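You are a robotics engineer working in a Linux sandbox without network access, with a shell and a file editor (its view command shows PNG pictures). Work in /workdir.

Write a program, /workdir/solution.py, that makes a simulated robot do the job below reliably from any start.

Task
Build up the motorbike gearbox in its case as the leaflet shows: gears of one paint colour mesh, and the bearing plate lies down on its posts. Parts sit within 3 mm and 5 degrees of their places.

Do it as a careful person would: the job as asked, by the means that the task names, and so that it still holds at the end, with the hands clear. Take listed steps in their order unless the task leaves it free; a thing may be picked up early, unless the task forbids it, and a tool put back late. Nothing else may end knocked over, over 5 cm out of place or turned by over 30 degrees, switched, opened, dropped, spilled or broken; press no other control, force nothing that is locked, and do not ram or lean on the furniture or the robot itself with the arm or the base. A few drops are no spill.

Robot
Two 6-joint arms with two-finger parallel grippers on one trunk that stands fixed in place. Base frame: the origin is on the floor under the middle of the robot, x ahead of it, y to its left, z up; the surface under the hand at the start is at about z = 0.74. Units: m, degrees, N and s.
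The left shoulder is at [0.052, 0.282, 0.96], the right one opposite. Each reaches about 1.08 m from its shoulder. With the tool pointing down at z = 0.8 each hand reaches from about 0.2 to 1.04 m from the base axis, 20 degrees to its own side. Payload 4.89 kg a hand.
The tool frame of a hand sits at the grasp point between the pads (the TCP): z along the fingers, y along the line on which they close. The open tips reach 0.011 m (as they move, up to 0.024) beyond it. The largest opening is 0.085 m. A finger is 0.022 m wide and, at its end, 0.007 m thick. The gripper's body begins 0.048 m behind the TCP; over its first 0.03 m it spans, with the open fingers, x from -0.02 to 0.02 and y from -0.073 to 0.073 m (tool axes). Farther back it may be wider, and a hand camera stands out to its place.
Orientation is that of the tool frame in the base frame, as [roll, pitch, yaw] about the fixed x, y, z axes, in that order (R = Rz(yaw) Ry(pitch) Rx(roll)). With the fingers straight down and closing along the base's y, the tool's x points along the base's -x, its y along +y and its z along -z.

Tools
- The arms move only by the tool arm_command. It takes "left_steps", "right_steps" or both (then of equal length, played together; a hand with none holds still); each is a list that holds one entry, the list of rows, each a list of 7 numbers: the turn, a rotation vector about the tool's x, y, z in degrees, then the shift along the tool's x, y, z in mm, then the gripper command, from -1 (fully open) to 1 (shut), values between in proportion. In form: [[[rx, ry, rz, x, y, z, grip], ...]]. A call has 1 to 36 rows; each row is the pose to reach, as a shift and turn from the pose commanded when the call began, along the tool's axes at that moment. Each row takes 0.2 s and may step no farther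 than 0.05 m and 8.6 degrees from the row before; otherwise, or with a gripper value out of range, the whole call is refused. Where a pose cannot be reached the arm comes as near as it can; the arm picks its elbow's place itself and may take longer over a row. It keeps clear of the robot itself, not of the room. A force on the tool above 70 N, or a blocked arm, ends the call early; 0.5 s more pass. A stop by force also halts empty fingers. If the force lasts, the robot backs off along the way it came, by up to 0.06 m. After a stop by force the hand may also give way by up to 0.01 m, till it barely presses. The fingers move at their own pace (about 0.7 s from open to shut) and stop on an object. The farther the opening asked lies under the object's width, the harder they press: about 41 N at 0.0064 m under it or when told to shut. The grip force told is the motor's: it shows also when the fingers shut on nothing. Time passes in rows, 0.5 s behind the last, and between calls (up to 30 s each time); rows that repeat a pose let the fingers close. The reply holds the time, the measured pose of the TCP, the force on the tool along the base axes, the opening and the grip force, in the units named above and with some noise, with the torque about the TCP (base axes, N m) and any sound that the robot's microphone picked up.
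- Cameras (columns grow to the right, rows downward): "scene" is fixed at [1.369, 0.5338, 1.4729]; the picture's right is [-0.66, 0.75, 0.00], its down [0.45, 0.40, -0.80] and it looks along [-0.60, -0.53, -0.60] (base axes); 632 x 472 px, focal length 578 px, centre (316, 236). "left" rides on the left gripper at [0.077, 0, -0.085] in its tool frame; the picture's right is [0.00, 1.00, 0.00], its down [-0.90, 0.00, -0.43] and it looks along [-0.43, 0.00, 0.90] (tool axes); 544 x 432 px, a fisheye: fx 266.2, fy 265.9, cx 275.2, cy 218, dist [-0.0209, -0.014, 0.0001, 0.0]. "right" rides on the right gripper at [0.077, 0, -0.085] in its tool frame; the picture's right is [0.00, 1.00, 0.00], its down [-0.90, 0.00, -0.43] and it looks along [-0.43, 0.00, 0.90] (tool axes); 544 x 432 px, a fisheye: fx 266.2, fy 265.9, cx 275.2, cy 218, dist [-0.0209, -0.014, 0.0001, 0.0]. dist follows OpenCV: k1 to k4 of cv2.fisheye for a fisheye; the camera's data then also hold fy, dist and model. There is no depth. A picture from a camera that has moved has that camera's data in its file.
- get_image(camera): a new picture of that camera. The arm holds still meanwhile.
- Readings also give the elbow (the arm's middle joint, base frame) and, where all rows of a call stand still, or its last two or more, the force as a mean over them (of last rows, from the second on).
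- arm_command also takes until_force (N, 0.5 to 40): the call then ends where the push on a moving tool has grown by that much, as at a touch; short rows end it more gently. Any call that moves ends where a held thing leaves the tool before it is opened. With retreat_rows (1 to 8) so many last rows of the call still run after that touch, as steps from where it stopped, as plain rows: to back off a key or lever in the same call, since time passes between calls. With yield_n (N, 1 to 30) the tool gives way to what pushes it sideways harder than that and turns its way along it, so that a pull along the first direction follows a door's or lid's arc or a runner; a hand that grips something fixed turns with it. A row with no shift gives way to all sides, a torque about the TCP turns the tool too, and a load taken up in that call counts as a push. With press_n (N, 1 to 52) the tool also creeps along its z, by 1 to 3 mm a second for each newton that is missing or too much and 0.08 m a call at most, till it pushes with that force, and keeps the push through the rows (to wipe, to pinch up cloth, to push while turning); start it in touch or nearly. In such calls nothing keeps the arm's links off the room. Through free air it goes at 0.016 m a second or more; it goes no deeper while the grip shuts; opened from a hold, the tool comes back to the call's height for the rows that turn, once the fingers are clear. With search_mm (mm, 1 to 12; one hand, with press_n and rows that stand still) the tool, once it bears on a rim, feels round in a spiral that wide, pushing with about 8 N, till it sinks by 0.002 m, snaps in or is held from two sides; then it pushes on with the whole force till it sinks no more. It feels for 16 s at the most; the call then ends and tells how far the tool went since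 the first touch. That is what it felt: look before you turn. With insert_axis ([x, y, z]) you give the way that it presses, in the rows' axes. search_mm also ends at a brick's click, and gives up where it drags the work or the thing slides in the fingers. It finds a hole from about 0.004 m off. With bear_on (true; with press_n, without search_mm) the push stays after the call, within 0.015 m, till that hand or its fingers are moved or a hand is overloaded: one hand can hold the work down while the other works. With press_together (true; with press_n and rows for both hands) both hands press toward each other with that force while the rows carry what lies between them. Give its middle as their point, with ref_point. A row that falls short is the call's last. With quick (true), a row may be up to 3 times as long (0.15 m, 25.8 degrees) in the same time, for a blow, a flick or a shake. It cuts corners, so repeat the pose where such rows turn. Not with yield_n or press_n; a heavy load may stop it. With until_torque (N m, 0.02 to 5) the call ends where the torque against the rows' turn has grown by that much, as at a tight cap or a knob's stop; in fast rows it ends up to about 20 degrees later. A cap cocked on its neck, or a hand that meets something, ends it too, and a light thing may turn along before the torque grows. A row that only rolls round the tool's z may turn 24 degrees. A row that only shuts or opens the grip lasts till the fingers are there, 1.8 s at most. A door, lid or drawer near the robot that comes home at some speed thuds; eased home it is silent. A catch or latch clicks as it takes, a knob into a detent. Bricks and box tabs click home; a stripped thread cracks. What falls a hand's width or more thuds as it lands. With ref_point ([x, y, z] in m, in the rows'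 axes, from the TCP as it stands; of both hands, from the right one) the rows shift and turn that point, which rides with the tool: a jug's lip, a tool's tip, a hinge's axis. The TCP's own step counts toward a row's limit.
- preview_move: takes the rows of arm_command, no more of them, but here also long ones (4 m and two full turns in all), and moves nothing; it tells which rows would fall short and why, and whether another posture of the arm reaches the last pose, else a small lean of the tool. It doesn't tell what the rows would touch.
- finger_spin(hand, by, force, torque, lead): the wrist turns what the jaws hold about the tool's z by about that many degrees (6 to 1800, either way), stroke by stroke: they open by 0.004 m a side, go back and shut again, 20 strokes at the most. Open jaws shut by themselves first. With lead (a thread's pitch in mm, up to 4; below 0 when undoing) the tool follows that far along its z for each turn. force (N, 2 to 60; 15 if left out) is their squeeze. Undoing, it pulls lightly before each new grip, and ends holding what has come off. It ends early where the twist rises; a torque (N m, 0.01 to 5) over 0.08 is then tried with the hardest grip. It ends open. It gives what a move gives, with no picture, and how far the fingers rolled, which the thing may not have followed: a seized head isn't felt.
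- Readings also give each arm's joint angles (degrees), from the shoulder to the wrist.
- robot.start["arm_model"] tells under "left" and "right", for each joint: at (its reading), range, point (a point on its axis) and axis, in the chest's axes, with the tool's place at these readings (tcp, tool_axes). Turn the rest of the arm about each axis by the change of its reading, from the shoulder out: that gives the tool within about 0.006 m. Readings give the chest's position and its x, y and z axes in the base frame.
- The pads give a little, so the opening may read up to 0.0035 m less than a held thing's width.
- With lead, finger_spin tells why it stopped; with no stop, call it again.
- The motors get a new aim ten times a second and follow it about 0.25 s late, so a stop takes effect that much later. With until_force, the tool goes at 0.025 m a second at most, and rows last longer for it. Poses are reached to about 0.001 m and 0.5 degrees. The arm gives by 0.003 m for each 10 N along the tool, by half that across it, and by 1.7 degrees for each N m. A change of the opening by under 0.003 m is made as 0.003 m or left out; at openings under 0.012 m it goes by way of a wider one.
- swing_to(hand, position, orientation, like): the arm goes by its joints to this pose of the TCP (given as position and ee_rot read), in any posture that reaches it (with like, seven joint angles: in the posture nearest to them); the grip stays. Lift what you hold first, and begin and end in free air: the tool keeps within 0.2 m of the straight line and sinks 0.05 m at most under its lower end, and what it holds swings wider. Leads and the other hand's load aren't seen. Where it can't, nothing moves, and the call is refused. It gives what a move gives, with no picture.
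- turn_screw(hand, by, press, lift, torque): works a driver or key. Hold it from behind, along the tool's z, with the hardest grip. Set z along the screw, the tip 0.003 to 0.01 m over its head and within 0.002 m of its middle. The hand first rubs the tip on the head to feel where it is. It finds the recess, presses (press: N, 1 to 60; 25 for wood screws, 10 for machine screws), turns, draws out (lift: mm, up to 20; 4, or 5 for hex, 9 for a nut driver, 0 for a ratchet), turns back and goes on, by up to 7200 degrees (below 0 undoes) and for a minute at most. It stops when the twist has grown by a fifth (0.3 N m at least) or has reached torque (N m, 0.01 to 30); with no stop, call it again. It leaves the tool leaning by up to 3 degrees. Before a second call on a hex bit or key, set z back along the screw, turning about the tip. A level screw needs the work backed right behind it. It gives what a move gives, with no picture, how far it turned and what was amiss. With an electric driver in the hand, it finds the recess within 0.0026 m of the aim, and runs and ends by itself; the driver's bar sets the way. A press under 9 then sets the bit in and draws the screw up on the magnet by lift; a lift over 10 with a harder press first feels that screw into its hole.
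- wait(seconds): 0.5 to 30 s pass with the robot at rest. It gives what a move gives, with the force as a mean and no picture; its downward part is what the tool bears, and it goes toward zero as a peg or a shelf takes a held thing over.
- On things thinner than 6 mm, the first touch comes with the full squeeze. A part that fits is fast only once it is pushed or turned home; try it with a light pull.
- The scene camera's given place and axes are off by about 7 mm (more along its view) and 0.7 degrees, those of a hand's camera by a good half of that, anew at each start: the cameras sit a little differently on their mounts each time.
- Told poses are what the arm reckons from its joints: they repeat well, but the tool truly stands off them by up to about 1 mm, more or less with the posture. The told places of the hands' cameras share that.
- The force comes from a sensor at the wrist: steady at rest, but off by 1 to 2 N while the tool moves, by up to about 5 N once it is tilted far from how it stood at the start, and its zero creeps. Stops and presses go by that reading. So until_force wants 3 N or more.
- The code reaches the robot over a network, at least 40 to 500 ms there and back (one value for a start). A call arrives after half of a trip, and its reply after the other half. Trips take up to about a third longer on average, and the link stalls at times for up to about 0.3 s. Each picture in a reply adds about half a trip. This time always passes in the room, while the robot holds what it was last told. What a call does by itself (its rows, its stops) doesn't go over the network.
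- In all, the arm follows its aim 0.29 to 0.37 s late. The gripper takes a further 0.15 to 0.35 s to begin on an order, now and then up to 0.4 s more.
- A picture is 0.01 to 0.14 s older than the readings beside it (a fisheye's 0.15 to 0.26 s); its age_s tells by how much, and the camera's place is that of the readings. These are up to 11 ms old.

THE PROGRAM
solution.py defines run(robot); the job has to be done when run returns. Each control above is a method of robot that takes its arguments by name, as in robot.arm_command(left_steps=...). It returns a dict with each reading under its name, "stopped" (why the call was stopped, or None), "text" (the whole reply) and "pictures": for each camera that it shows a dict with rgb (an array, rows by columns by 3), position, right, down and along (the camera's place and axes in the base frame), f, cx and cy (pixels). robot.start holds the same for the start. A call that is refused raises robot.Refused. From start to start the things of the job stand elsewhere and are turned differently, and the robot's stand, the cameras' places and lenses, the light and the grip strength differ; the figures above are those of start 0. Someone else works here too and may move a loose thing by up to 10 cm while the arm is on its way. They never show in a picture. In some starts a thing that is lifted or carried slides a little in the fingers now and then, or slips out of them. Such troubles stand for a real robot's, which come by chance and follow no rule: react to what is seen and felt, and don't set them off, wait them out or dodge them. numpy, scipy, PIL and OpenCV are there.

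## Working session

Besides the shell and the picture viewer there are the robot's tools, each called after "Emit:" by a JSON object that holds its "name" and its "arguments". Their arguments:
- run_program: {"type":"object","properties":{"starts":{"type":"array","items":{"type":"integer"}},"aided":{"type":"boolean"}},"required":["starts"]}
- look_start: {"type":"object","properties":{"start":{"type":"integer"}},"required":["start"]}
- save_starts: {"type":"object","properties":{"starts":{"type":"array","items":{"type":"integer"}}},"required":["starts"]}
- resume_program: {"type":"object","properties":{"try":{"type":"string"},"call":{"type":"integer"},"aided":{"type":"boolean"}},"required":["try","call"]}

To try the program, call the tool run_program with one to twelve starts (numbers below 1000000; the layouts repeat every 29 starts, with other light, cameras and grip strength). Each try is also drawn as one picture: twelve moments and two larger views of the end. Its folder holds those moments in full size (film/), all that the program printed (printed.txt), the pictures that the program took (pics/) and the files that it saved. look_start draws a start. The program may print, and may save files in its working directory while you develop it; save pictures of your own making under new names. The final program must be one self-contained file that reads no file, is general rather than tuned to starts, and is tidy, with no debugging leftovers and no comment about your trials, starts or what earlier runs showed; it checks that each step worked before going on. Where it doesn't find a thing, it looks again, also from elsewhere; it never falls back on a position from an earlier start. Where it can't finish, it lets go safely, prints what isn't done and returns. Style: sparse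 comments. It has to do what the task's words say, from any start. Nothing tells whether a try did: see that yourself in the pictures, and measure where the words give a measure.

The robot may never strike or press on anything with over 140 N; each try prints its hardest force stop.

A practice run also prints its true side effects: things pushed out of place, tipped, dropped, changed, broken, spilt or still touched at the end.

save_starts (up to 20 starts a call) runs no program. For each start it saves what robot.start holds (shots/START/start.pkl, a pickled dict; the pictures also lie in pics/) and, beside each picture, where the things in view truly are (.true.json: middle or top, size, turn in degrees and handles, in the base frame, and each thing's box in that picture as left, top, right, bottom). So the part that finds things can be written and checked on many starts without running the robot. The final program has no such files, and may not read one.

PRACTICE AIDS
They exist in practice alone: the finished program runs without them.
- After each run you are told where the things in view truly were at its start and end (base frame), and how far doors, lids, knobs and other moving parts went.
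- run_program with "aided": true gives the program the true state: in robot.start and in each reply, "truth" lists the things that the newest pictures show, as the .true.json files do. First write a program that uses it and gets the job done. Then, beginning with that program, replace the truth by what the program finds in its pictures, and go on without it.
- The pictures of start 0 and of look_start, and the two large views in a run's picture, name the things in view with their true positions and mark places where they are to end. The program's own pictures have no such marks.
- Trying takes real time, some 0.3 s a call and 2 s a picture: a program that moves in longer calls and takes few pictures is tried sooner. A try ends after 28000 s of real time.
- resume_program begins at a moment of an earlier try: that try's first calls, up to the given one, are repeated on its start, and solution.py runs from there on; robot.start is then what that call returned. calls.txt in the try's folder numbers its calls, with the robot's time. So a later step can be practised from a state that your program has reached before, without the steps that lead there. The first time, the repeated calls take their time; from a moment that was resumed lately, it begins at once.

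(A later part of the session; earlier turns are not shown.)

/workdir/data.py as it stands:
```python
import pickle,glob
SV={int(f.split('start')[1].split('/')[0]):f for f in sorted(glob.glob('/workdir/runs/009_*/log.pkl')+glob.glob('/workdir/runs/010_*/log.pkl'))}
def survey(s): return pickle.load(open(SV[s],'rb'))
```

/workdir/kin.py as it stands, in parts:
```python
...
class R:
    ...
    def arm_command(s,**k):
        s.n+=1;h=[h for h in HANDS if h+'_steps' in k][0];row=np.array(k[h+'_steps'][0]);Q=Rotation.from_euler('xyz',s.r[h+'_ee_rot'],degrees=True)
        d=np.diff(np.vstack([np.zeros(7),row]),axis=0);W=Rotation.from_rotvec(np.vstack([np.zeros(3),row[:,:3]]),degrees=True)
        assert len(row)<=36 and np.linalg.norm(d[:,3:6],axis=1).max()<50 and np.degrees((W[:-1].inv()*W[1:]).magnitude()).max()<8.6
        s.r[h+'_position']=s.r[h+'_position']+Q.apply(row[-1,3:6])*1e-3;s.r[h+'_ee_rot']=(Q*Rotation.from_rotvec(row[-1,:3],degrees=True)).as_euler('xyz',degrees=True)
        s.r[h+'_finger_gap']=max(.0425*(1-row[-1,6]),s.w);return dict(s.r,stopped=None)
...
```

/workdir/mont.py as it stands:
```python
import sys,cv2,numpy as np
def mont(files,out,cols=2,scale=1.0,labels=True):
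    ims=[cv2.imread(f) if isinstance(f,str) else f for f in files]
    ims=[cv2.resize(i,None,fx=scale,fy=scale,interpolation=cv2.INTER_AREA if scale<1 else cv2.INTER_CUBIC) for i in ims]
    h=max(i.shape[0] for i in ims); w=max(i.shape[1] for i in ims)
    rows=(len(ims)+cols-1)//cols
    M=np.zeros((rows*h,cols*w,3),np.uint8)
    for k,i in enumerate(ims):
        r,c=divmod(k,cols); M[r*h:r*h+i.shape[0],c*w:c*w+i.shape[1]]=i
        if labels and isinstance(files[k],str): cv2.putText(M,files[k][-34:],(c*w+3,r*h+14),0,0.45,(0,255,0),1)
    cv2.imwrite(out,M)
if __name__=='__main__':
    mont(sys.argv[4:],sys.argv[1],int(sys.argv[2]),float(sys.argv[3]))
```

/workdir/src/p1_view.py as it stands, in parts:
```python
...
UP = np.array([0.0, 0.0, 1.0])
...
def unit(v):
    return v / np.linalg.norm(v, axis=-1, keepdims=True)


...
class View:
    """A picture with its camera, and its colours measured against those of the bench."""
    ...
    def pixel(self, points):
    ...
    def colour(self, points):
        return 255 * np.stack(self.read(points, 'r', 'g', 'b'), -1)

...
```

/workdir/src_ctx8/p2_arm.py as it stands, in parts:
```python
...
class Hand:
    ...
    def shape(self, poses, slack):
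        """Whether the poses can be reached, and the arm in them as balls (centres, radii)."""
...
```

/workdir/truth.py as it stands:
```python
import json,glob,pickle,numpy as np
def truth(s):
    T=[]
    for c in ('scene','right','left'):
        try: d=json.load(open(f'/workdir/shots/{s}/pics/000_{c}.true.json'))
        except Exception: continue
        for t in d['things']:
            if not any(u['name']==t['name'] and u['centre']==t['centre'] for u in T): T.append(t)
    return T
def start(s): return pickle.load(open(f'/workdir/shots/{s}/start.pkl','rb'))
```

```bash
cd /workdir && cat > chk.py <<'EOF'
"""montage: the last hand pictures that show the case before the plate goes on + end scene crop"""
import sys,glob,json,re,numpy as np,cv2
from dev import View
rows=[]
for d in sorted(glob.glob('runs/%s_start*'%sys.argv[1])):
    fs=sorted(glob.glob(d+'/pics/*.png'),key=lambda f:int(f.split('/')[-1].split('_')[0]))
    def load(f):
        p=json.load(open(f[:-4]+'.json'));p['rgb']=cv2.imread(f)[...,::-1];return p
    last=load(fs[-1]);v=View(last)
    # case middle: under the TCP of the last picture
    R=v.told_axes;tcp=np.array(last['position'])+R@np.array([0,0.077*0.9-0.085*0.43,0.077*0.43+0.085*0.9])
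    c=np.array([tcp[0],tcp[1],0.83])
    tiles=[]
    for f in fs[-3:-2]+fs[-1:]:
        im=cv2.imread(f);tiles.append(cv2.resize(im[20:380,62:482],(315,270),interpolation=cv2.INTER_AREA))
    s=View(load([f for f in fs if 'scene' in f][0]));end=cv2.imread(sorted(glob.glob(d+'/film/*.png'))[-1])
    k=end.shape[0]/s.layers['grey'].shape[0];u,w=np.int32(s.pixel(c-[0,0,.03])*k)
    tiles.append(cv2.resize(end[max(w-60,0):w+60,max(u-70,0):u+70],(315,270),interpolation=cv2.INTER_CUBIC))
    t=np.hstack([tiles[0],tiles[2]]);cv2.putText(t,d.split('start')[1],(4,18),0,.6,(0,255,255),2);rows.append(t)
while len(rows)%2: rows.append(0*rows[0])
cv2.imwrite('v/a.png',np.vstack([np.hstack(rows[k:k+2]) for k in range(0,len(rows),2)]))
EOF
rm -f v/a.png; python chk.py 042
```

```text
(no output)
```

View /workdir/v/a.png

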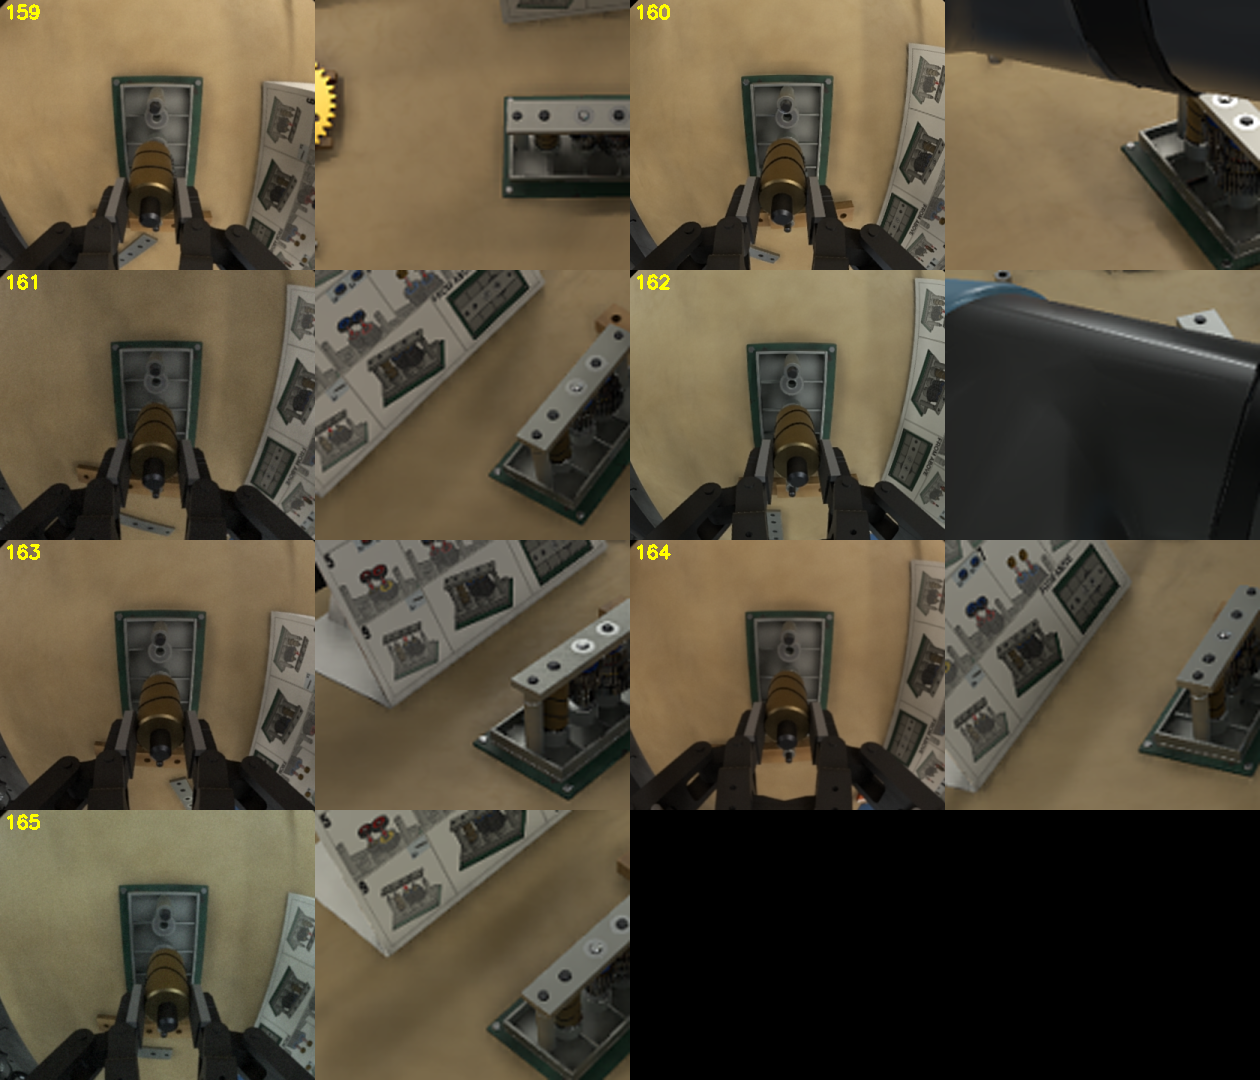

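```bash
cd /workdir && cat > chk.py <<'EOF'
"""montage: the last hand pictures, cropped round the case"""
import sys,glob,json,re,numpy as np,cv2
from dev import *
rows=[]
for d in sorted(glob.glob('runs/%s_start*'%sys.argv[1])):
    fs=sorted(glob.glob(d+'/pics/*.png'),key=lambda f:int(f.split('/')[-1].split('_')[0]))
    def ld(f):
        p=json.load(open(f[:-4]+'.json'));p['rgb']=np.ascontiguousarray(cv2.imread(f)[...,::-1]);return View(p)
    v=ld(fs[-1]);tcp=v.place+v.told_axes@np.array([0,0.077*0.9-0.085*0.43,0.077*0.43+0.085*0.9])
    c=np.array([tcp[0],tcp[1],0.81]);tiles=[]
    for f in [fs[k] for k in (-9,-8,-6,-5,-4,-2)]:
        v=ld(f);z=unit(c-v.place);x=unit(np.cross(z,UP));y=np.cross(z,x)
        g=np.linspace(-.1,.1,200);h=np.linspace(-.07,.07,140)
        tiles.append(np.uint8(np.clip(v.colour(c+g[None,:,None]*x+h[:,None,None]*y)/255,0,1)**.6*255)[...,::-1])
    t=np.ascontiguousarray(np.hstack(tiles));cv2.putText(t,d.split('start')[1],(4,18),0,.6,(0,255,255),2);rows.append(t)
cv2.imwrite('v/a.png',np.vstack(rows))
EOF
rm -f v/a.png; python chk.py 042
```

```text
(no output)
```

View /workdir/v/a.png

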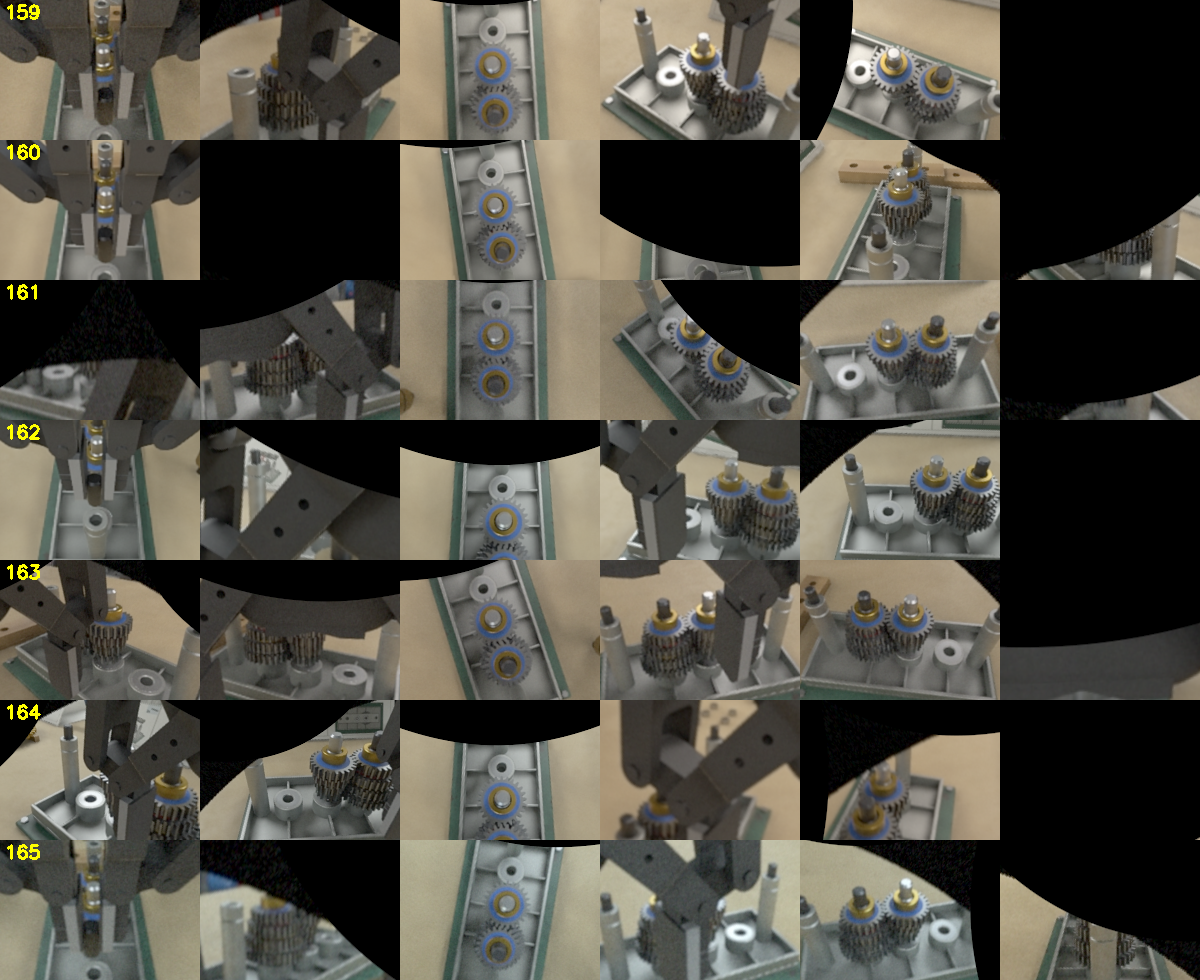

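```bash
cd /workdir && cat > near.py <<'EOF'
"""near.py RUNDIR x y [...]: top views of a place from the close pictures, in time order"""
import sys,glob,json,numpy as np,cv2
from dev import *
rows=[];A=sys.argv[1:]
for d,x,y in zip(A[::3],A[1::3],A[2::3]):
    fs=sorted(glob.glob('runs/'+d+'/pics/*.png'),key=lambda f:int(f.split('/')[-1].split('_')[0]));c=np.array([float(x),float(y),.752]);tiles=[]
    for f in fs:
        p=json.load(open(f[:-4]+'.json'));n=int(f.split('/')[-1].split('_')[0])
        if n<75 or np.linalg.norm(p['position']-c)>.34 or unit(c-p['position'])@p['along']<.96: continue
        p['rgb']=np.ascontiguousarray(cv2.imread(f)[...,::-1]);v=View(p);g=np.linspace(-.12,.12,200)
        t=np.ascontiguousarray(np.uint8(np.clip(v.colour(c+g[None,:,None]*[0,1,0]+g[:,None,None]*[1,0,0])/255,0,1)**.7*255)[...,::-1])
        cv2.putText(t,d[-3:]+':%d'%n,(4,16),0,.5,(0,255,255),1);cv2.drawMarker(t,(100,100),(0,0,255),0,8);tiles.append(t)
    tiles=(tiles+[0*tiles[0]]*6)[:6];rows.append(np.hstack(tiles))
cv2.imwrite('v/a.png',np.vstack(rows))
EOF
rm -f v/a.png; python near.py 042_start159 .462 -.014 042_start162 .87 .135 042_start163 .904 -.361 041_start157 .581 -.271
```

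```text
(no output)
```

View /workdir/v/a.png

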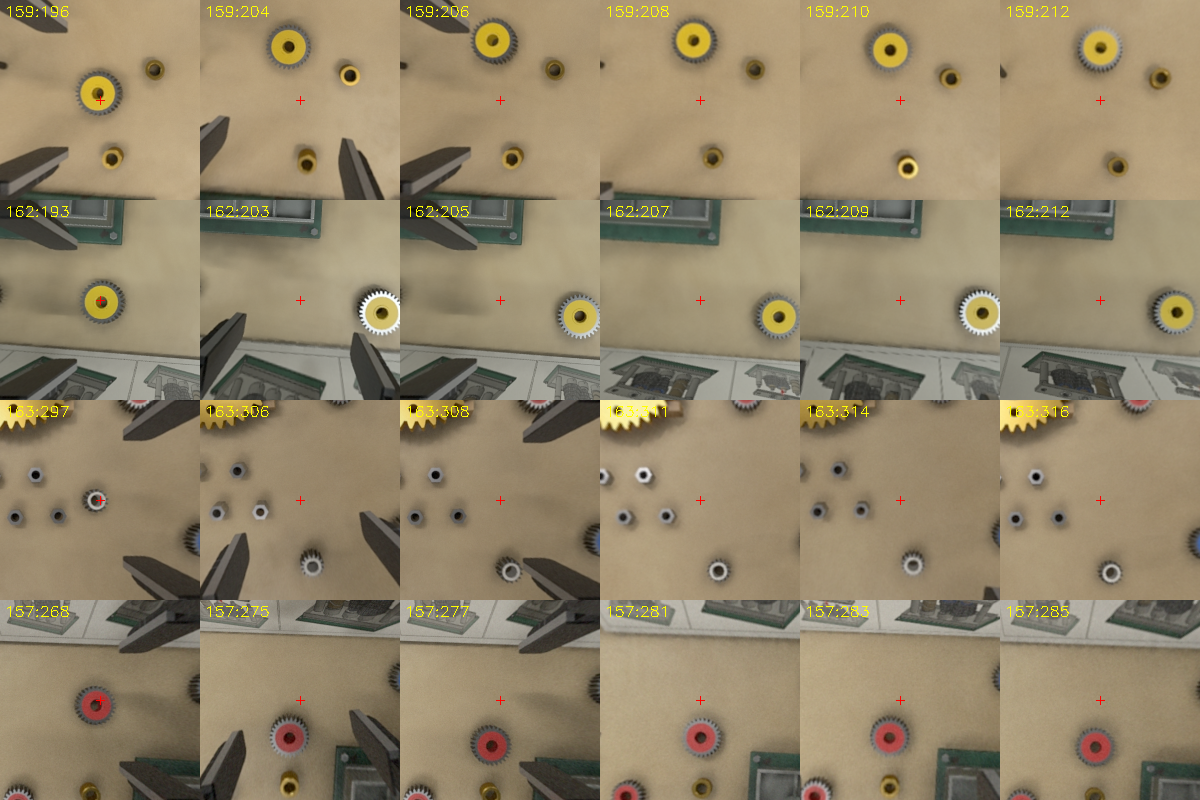

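Emit:
{"name": "run_program", "arguments": {"starts": [166,167,168,169,170,171,172], "aided": false}}

```text
start 166: the program ran to its end; ended at 995 s after 505 calls; force stops 0; side effects: none; picture: runs/043_start166/film.png
truly, at the start (base frame, m): input shaft middle [0.746, 0.018, 0.795], turned 86.0 degrees; output shaft middle [0.801, 0.014, 0.795], turned 86.0 degrees; selector drum middle [0.932, -0.155, 0.789], turned -60.0 degrees; first input gear middle [0.912, -0.276, 0.746], turned -90.0 degrees; first output gear middle [0.731, -0.389, 0.746], turned 65.0 degrees; second input gear middle [0.924, -0.42, 0.746], turned 29.0 degrees; second output gear middle [0.591, -0.446, 0.746], turned 54.0 degrees; third input gear middle [0.634, -0.178, 0.746], turned 162.0 degrees; third output gear middle [1.012, -0.33, 0.746], turned 54.0 degrees; fourth input gear middle [0.681, -0.253, 0.746], turned 26.0 degrees; fourth output gear middle [0.878, -0.346, 0.746], turned 170.0 degrees; thrust collar middle [0.766, -0.319, 0.745], turned -119.0 degrees; case dowel middle [0.907, 0.117, 0.753], turned -62.0 degrees; thrust collar middle [0.712, -0.098, 0.745], turned -11.0 degrees; case dowel middle [1.05, -0.03, 0.753], turned -4.0 degrees; bearing plate middle [0.782, 0.205, 0.745], turned 179.0 degrees
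truly, at the end (base frame, m): input shaft middle [0.793, -0.158, 0.801], turned 154.0 degrees; output shaft middle [0.794, -0.117, 0.801], turned 83.0 degrees; selector drum middle [0.791, -0.204, 0.801], turned 28.0 degrees; first output gear middle [0.794, -0.117, 0.783], turned 29.0 degrees; second input gear middle [0.793, -0.158, 0.794], turned 27.0 degrees; second output gear middle [0.794, -0.116, 0.795], turned 142.0 degrees; third input gear middle [0.793, -0.157, 0.806], turned 110.0 degrees; third output gear middle [0.794, -0.116, 0.806], turned 138.0 degrees; fourth input gear middle [0.793, -0.158, 0.818], turned 61.0 degrees; fourth output gear middle [0.794, -0.117, 0.818], turned 167.0 degrees; case dowel middle [0.79, -0.236, 0.837], turned 66.0 degrees; bearing plate middle [0.793, -0.151, 0.841], turned 88.0 degrees; hub leaflet middle [0.482, -0.726, 0.873], turned 88.0 degrees; blue mailer left front ear middle [0.463, 0.61, 0.741], turned to -0.0 degrees (shut 90.0, open 0.0); blue mailer front wall middle [0.458, 0.495, 0.741], turned to 0.0 degrees (shut 90.0, open 0.0); blue mailer left outer wall middle [0.548, 0.615, 0.741], turned to -0.0 degrees (shut 90.0, open 0.0)
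truly, parts that move: blue mailer left front ear turns from 90 (shut) to 0 (open) degrees: -0 at the start, -0 to -0 on the way, -0 at the end; blue mailer front wall turns from 90 (shut) to 0 (open) degrees: 0 at the start, 0 to 0 on the way, 0 at the end; blue mailer left outer wall turns from 90 (shut) to 0 (open) degrees: -0 at the start, -0 to -0 on the way, -0 at the end
The gearbox is built up.

start 167: the program ran to its end; ended at 943 s after 440 calls; force stops 0; side effects: none; picture: runs/043_start167/film.png
truly, at the start (base frame, m): input shaft middle [0.633, 0.117, 0.795], turned 94.0 degrees; output shaft middle [0.688, 0.121, 0.795], turned 94.0 degrees; selector drum middle [0.563, 0.087, 0.789], turned -164.0 degrees; first input gear middle [0.964, -0.141, 0.746], turned -12.0 degrees; first output gear middle [0.763, -0.258, 0.746], turned 115.0 degrees; second input gear middle [0.865, -0.326, 0.746], turned 178.0 degrees; second output gear middle [0.622, -0.155, 0.746], turned 80.0 degrees; third input gear middle [0.868, -0.15, 0.746], turned -90.0 degrees; third output gear middle [0.61, -0.075, 0.746], turned 29.0 degrees; fourth input gear middle [0.867, 0.064, 0.746], turned -101.0 degrees; fourth output gear middle [0.648, -0.328, 0.746], turned -152.0 degrees; thrust collar middle [0.583, 0.006, 0.745], turned 31.0 degrees; case dowel middle [0.764, 0.232, 0.753], turned -17.0 degrees; thrust collar middle [0.824, 0.188, 0.745], turned 5.0 degrees; case dowel middle [0.917, -0.061, 0.753], turned 133.0 degrees; bearing plate middle [0.598, 0.264, 0.745], turned 77.0 degrees
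truly, at the end (base frame, m): input shaft middle [0.734, -0.055, 0.801], turned 27.0 degrees; output shaft middle [0.731, -0.014, 0.801], turned 99.0 degrees; selector drum middle [0.737, -0.101, 0.801], turned -161.0 degrees; first input gear middle [0.734, -0.055, 0.783], turned 90.0 degrees; first output gear middle [0.731, -0.014, 0.783], turned 117.0 degrees; second input gear middle [0.734, -0.055, 0.794], turned -178.0 degrees; second output gear middle [0.732, -0.014, 0.795], turned 115.0 degrees; third input gear middle [0.734, -0.055, 0.806], turned -86.0 degrees; third output gear middle [0.732, -0.014, 0.806], turned 33.0 degrees; fourth input gear middle [0.734, -0.055, 0.818], turned 3.0 degrees; fourth output gear middle [0.731, -0.014, 0.818], turned -29.0 degrees; thrust collar middle [0.734, -0.055, 0.829], turned 34.0 degrees; case dowel middle [0.739, -0.133, 0.837], turned -7.0 degrees; thrust collar middle [0.731, -0.014, 0.829], turned 163.0 degrees; case dowel middle [0.728, 0.035, 0.837], turned -142.0 degrees; bearing plate middle [0.734, -0.049, 0.841], turned 94.0 degrees
The gearbox is built up.

start 168: the program ran to its end; ended at 972 s after 467 calls; force stops 0; side effects: none; picture: runs/043_start168/film.png
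truly, at the start (base frame, m): input shaft middle [0.648, 0.216, 0.795], turned 92.0 degrees; output shaft middle [0.703, 0.218, 0.795], turned 92.0 degrees; selector drum middle [0.842, -0.074, 0.789], turned -150.0 degrees; first input gear middle [0.551, -0.178, 0.746], turned 63.0 degrees; first output gear middle [0.589, 0.05, 0.746], turned 1.0 degrees; second input gear middle [1.011, -0.172, 0.746], turned 135.0 degrees; second output gear middle [0.661, -0.093, 0.746], turned 164.0 degrees; third input gear middle [0.575, -0.051, 0.746], turned -39.0 degrees; third output gear middle [0.861, -0.176, 0.746], turned 0.0 degrees; fourth input gear middle [0.581, 0.143, 0.746], turned 155.0 degrees; fourth output gear middle [0.746, -0.122, 0.746], turned 76.0 degrees; thrust collar middle [0.646, -0.016, 0.745], turned 30.0 degrees; case dowel middle [0.921, 0.084, 0.753], turned -165.0 degrees; thrust collar middle [0.87, -0.006, 0.745], turned 129.0 degrees; case dowel middle [0.678, 0.425, 0.753], turned -110.0 degrees; bearing plate middle [0.812, 0.307, 0.745], turned 12.0 degrees
truly, at the end (base frame, m): selector drum middle [0.729, 0.013, 0.801], turned -59.0 degrees; first input gear middle [0.728, 0.06, 0.783], turned 64.0 degrees; first output gear middle [0.726, 0.101, 0.783], turned 4.0 degrees; second input gear middle [0.728, 0.06, 0.794], turned -139.0 degrees; second output gear middle [0.726, 0.1, 0.795], turned 165.0 degrees; third input gear middle [0.727, 0.059, 0.806], turned -38.0 degrees; third output gear middle [0.726, 0.101, 0.806], turned 2.0 degrees; fourth input gear middle [0.727, 0.059, 0.818], turned 157.0 degrees; fourth output gear middle [0.727, 0.1, 0.818], turned 78.0 degrees; thrust collar middle [0.727, 0.101,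 0.829], turned -53.0 degrees; case dowel middle [0.73, -0.018, 0.837], turned -53.0 degrees; bearing plate middle [0.727, 0.065, 0.841], turned 92.0 degrees; hub leaflet middle [0.456, -0.529, 0.873], turned 92.0 degrees; blue mailer right outer wall middle [0.438, 0.569, 0.741], turned to -0.0 degrees (shut 90.0, open 0.0); blue mailer right wall top middle [0.439, 0.536, 0.741], turned to 0.0 degrees (shut 90.0, open 0.0); blue mailer right inner wall middle [0.44, 0.504, 0.741], turned to 0.0 degrees (shut 90.0, open 0.0)
truly, parts that move: blue mailer right outer wall turns from 90 (shut) to 0 (open) degrees: -0 at the start, -0 to -0 on the way, -0 at the end; blue mailer right wall top turns from 90 (shut) to 0 (open) degrees: 0 at the start, 0 to 0 on the way, 0 at the end; blue mailer right inner wall turns from 90 (shut) to 0 (open) degrees: 0 at the start, 0 to 0 on the way, 0 at the end
The gearbox is built up.

start 169: the program ran to its end; ended at 890 s after 451 calls; force stops 0; side effects: none; picture: runs/043_start169/film.png
truly, at the start (base frame, m): input shaft middle [0.77, -0.047, 0.795], turned -92.0 degrees; output shaft middle [0.715, -0.045, 0.795], turned -92.0 degrees; selector drum middle [0.483, 0.004, 0.789], turned -174.0 degrees; first input gear middle [0.323, 0.24, 0.746], turned 86.0 degrees; first output gear middle [0.575, 0.271, 0.746], turned 170.0 degrees; second input gear middle [0.518, 0.062, 0.746], turned -84.0 degrees; second output gear middle [0.577, 0.118, 0.746], turned -7.0 degrees; third input gear middle [0.763, 0.338, 0.746], turned -101.0 degrees; third output gear middle [0.679, 0.318, 0.746], turned 0.0 degrees; fourth input gear middle [0.485, 0.218, 0.746], turned 91.0 degrees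; fourth output gear middle [0.401, 0.298, 0.746], turned -171.0 degrees; thrust collar middle [0.631, -0.176, 0.745], turned 58.0 degrees; case dowel middle [0.787, 0.124, 0.753], turned -69.0 degrees; thrust collar middle [0.804, 0.173, 0.745], turned -86.0 degrees; case dowel middle [0.669, 0.257, 0.753], turned 104.0 degrees; bearing plate middle [0.789, -0.208, 0.745], turned 122.0 degrees
truly, at the end (base frame, m): selector drum middle [0.674, 0.168, 0.801], turned -179.0 degrees; first output gear middle [0.683, 0.081, 0.783], turned 166.0 degrees; second output gear middle [0.682, 0.081, 0.795], turned -80.0 degrees; third input gear middle [0.679, 0.123, 0.806], turned 76.0 degrees; third output gear middle [0.683, 0.081, 0.806], turned -87.0 degrees; fourth input gear middle [0.679, 0.122, 0.818], turned 86.0 degrees; fourth output gear middle [0.682, 0.082, 0.818], turned -175.0 degrees; case dowel middle [0.671, 0.2, 0.837], turned -73.0 degrees; case dowel middle [0.687, 0.033, 0.837], turned 103.0 degrees; bearing plate middle [0.679, 0.117, 0.841], turned -84.0 degrees; mailer leaflet middle [0.635, -0.625, 0.873], turned 95.0 degrees; sprocket nut middle [0.518, 0.497, 0.745], turned -175.0 degrees; sprocket nut middle [0.565, 0.527, 0.745], turned -175.0 degrees; sprocket nut middle [0.523, 0.445, 0.745], turned -175.0 degrees; sprocket nut middle [0.57, 0.475, 0.745], turned -175.0 degrees
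Trying again: the red input gear slipped out of the fingers.
The gearbox is built up.

start 170: the program ran to its end; ended at 1276 s after 574 calls; force stops 0; side effects: none; picture: runs/043_start170/film.png
truly, at the start (base frame, m): input shaft middle [0.775, 0.079, 0.795], turned 92.0 degrees; output shaft middle [0.83, 0.081, 0.795], turned 92.0 degrees; selector drum middle [0.785, 0.154, 0.789], turned -118.0 degrees; first input gear middle [0.795, -0.229, 0.746], turned -28.0 degrees; first output gear middle [0.742, -0.306, 0.746], turned -149.0 degrees; second input gear middle [0.935, -0.104, 0.746], turned 135.0 degrees; second output gear middle [0.619, -0.198, 0.746], turned 101.0 degrees; third input gear middle [0.649, 0.002, 0.746], turned -119.0 degrees; third output gear middle [0.965, 0.004, 0.746], turned 79.0 degrees; fourth input gear middle [0.886, -0.342, 0.746], turned 150.0 degrees; fourth output gear middle [0.862, -0.248, 0.746], turned -160.0 degrees; thrust collar middle [0.989, 0.151, 0.745], turned -48.0 degrees; case dowel middle [0.679, -0.112, 0.753], turned -96.0 degrees; thrust collar middle [0.642, 0.132, 0.745], turned 79.0 degrees; case dowel middle [0.706, 0.186, 0.753], turned 174.0 degrees; bearing plate middle [0.887, 0.253, 0.745], turned 75.0 degrees
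truly, at the end (base frame, m): input shaft middle [0.782, -0.084, 0.801], turned -180.0 degrees; selector drum middle [0.78, -0.13, 0.801], turned -180.0 degrees; first input gear middle [0.781, -0.084, 0.783], turned -31.0 degrees; first output gear middle [0.783, -0.043, 0.783], turned -64.0 degrees; second input gear middle [0.781, -0.084, 0.794], turned -157.0 degrees; second output gear middle [0.783, -0.043, 0.795], turned 48.0 degrees; third input gear middle [0.781, -0.084, 0.806], turned -121.0 degrees; third output gear middle [0.783, -0.043, 0.806], turned 169.0 degrees; fourth input gear middle [0.782, -0.084, 0.818], turned -124.0 degrees; fourth output gear middle [0.783, -0.043, 0.818], turned -163.0 degrees; thrust collar middle [0.783, -0.043, 0.829], turned -55.0 degrees; case dowel middle [0.779, -0.162, 0.837], turned -9.0 degrees; bearing plate middle [0.782, -0.078, 0.841], turned 88.0 degrees; hub leaflet middle [0.473, -0.654, 0.873], turned 88.0 degrees; blue mailer front wall middle [0.444, 0.568, 0.741], turned to 0.0 degrees (shut 90.0, open 0.0); blue mailer middle [0.53, 0.565, 0.741], turned -92.0 degrees
truly, parts that move: blue mailer front wall turns from 90 (shut) to 0 (open) degrees: 0 at the start, 0 to 0 on the way, 0 at the end
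Trying again: the thrust collar slipped out of the fingers.
The gearbox is built up.

start 171: the program ran to its end; ended at 926 s after 454 calls; force stops 0; side effects: none; picture: runs/043_start171/film.png
truly, at the start (base frame, m): input shaft middle [0.776, -0.052, 0.795], turned -93.0 degrees; output shaft middle [0.721, -0.049, 0.795], turned -93.0 degrees; selector drum middle [0.872, -0.127, 0.789], turned -159.0 degrees; first input gear middle [0.474, 0.15, 0.746], turned -153.0 degrees; first output gear middle [0.472, 0.333, 0.746], turned 5.0 degrees; second input gear middle [0.765, 0.322, 0.746], turned 80.0 degrees; second output gear middle [0.847, 0.289, 0.746], turned -89.0 degrees; third input gear middle [0.794, 0.019, 0.746], turned -6.0 degrees; third output gear middle [0.639, 0.302, 0.746], turned -55.0 degrees; fourth input gear middle [0.806, 0.083, 0.746], turned 168.0 degrees; fourth output gear middle [0.83, 0.173, 0.746], turned 129.0 degrees; thrust collar middle [0.567, 0.034, 0.745], turned 153.0 degrees; case dowel middle [0.774, 0.166, 0.753], turned -175.0 degrees; thrust collar middle [0.571, 0.136, 0.745], turned 43.0 degrees; case dowel middle [0.751, 0.059, 0.759], turned -54.0 degrees; bearing plate middle [0.659, -0.187, 0.745], turned 65.0 degrees
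truly, at the end (base frame, m): input shaft middle [0.695, 0.128, 0.801], turned 13.0 degrees; output shaft middle [0.693, 0.087, 0.801], turned -97.0 degrees; selector drum middle [0.698, 0.174, 0.801], turned 108.0 degrees; first output gear middle [0.692, 0.087, 0.783], turned 145.0 degrees; second output gear middle [0.693, 0.087, 0.795], turned -43.0 degrees; third output gear middle [0.693, 0.087, 0.806], turned -58.0 degrees; fourth input gear middle [0.695, 0.128, 0.818], turned -145.0 degrees; fourth output gear middle [0.693, 0.087, 0.818], turned 136.0 degrees; case dowel middle [0.699, 0.206, 0.837], turned 94.0 degrees; bearing plate middle [0.695, 0.122, 0.841], turned -93.0 degrees; mailer leaflet middle [0.541, -0.605, 0.873], turned 87.0 degrees; sprocket nut middle [0.594, 0.574, 0.745], turned 177.0 degrees; sprocket nut middle [0.591, 0.522, 0.745], turned 177.0 degrees; sprocket nut middle [0.588, 0.47, 0.745], turned 177.0 degrees
The gearbox is built up.

start 172: the program ran to its end; ended at 1080 s after 567 calls; force stops 0; side effects: none; picture: runs/043_start172/film.png
truly, at the start (base frame, m): input shaft middle [0.625, 0.165, 0.795], turned 91.0 degrees; output shaft middle [0.68, 0.166, 0.795], turned 91.0 degrees; selector drum middle [0.604, 0.079, 0.789], turned -26.0 degrees; first input gear middle [0.859, 0.025, 0.746], turned -93.0 degrees; first output gear middle [0.678, -0.236, 0.746], turned -66.0 degrees; second input gear middle [0.582, -0.119, 0.746], turned 43.0 degrees; second output gear middle [0.494, -0.245, 0.746], turned 110.0 degrees; third input gear middle [0.583, -0.011, 0.746], turned -109.0 degrees; third output gear middle [0.99, -0.135, 0.746], turned 3.0 degrees; fourth input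 gear middle [0.588, -0.222, 0.746], turned -32.0 degrees; fourth output gear middle [0.827, -0.197, 0.746], turned -77.0 degrees; thrust collar middle [1.012, -0.238, 0.745], turned 54.0 degrees; case dowel middle [0.874, -0.024, 0.753], turned -116.0 degrees; thrust collar middle [0.839, -0.101, 0.745], turned -100.0 degrees; case dowel middle [0.812, -0.032, 0.753], turned -18.0 degrees; bearing plate middle [0.671, 0.303, 0.745], turned -131.0 degrees
truly, at the end (base frame, m): output shaft middle [0.71, 0.026, 0.801], turned 92.0 degrees; selector drum middle [0.712, -0.061, 0.801], turned -24.0 degrees; first input gear middle [0.711, -0.015, 0.783], turned -6.0 degrees; first output gear middle [0.71, 0.026, 0.783], turned -62.0 degrees; second input gear middle [0.711, -0.015, 0.794], turned 44.0 degrees; second output gear middle [0.71, 0.026, 0.795], turned 42.0 degrees; third input gear middle [0.711, -0.015, 0.806], turned -107.0 degrees; third output gear middle [0.71, 0.026, 0.806], turned 59.0 degrees; fourth input gear middle [0.711, -0.015, 0.818], turned -29.0 degrees; fourth output gear middle [0.71, 0.026, 0.818], turned -75.0 degrees; case dowel middle [0.708, 0.075, 0.837], turned -16.0 degrees; bearing plate middle [0.711, -0.008, 0.841], turned 92.0 degrees; hub leaflet middle [0.442, -0.604, 0.873], turned 92.0 degrees; blue mailer middle [0.416, 0.616, 0.741], turned -88.0 degrees; blue mailer right outer wall middle [0.42, 0.493, 0.741], turned to -0.0 degrees (shut 90.0, open 0.0); blue mailer right wall top middle [0.421, 0.461, 0.741], turned to 0.0 degrees (shut 90.0, open 0.0)
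truly, parts that move: blue mailer right outer wall turns from 90 (shut) to 0 (open) degrees: -0 at the start, -0 to -0 on the way, -0 at the end; blue mailer right wall top turns from 90 (shut) to 0 (open) degrees: 0 at the start, 0 to 0 on the way, 0 at the end
The gearbox is built up.
```

```bash
cd /workdir; cp solution.py solution_ok.bak; rm -f v/a.png; python chk.py 043
```

```text
(no output)
```

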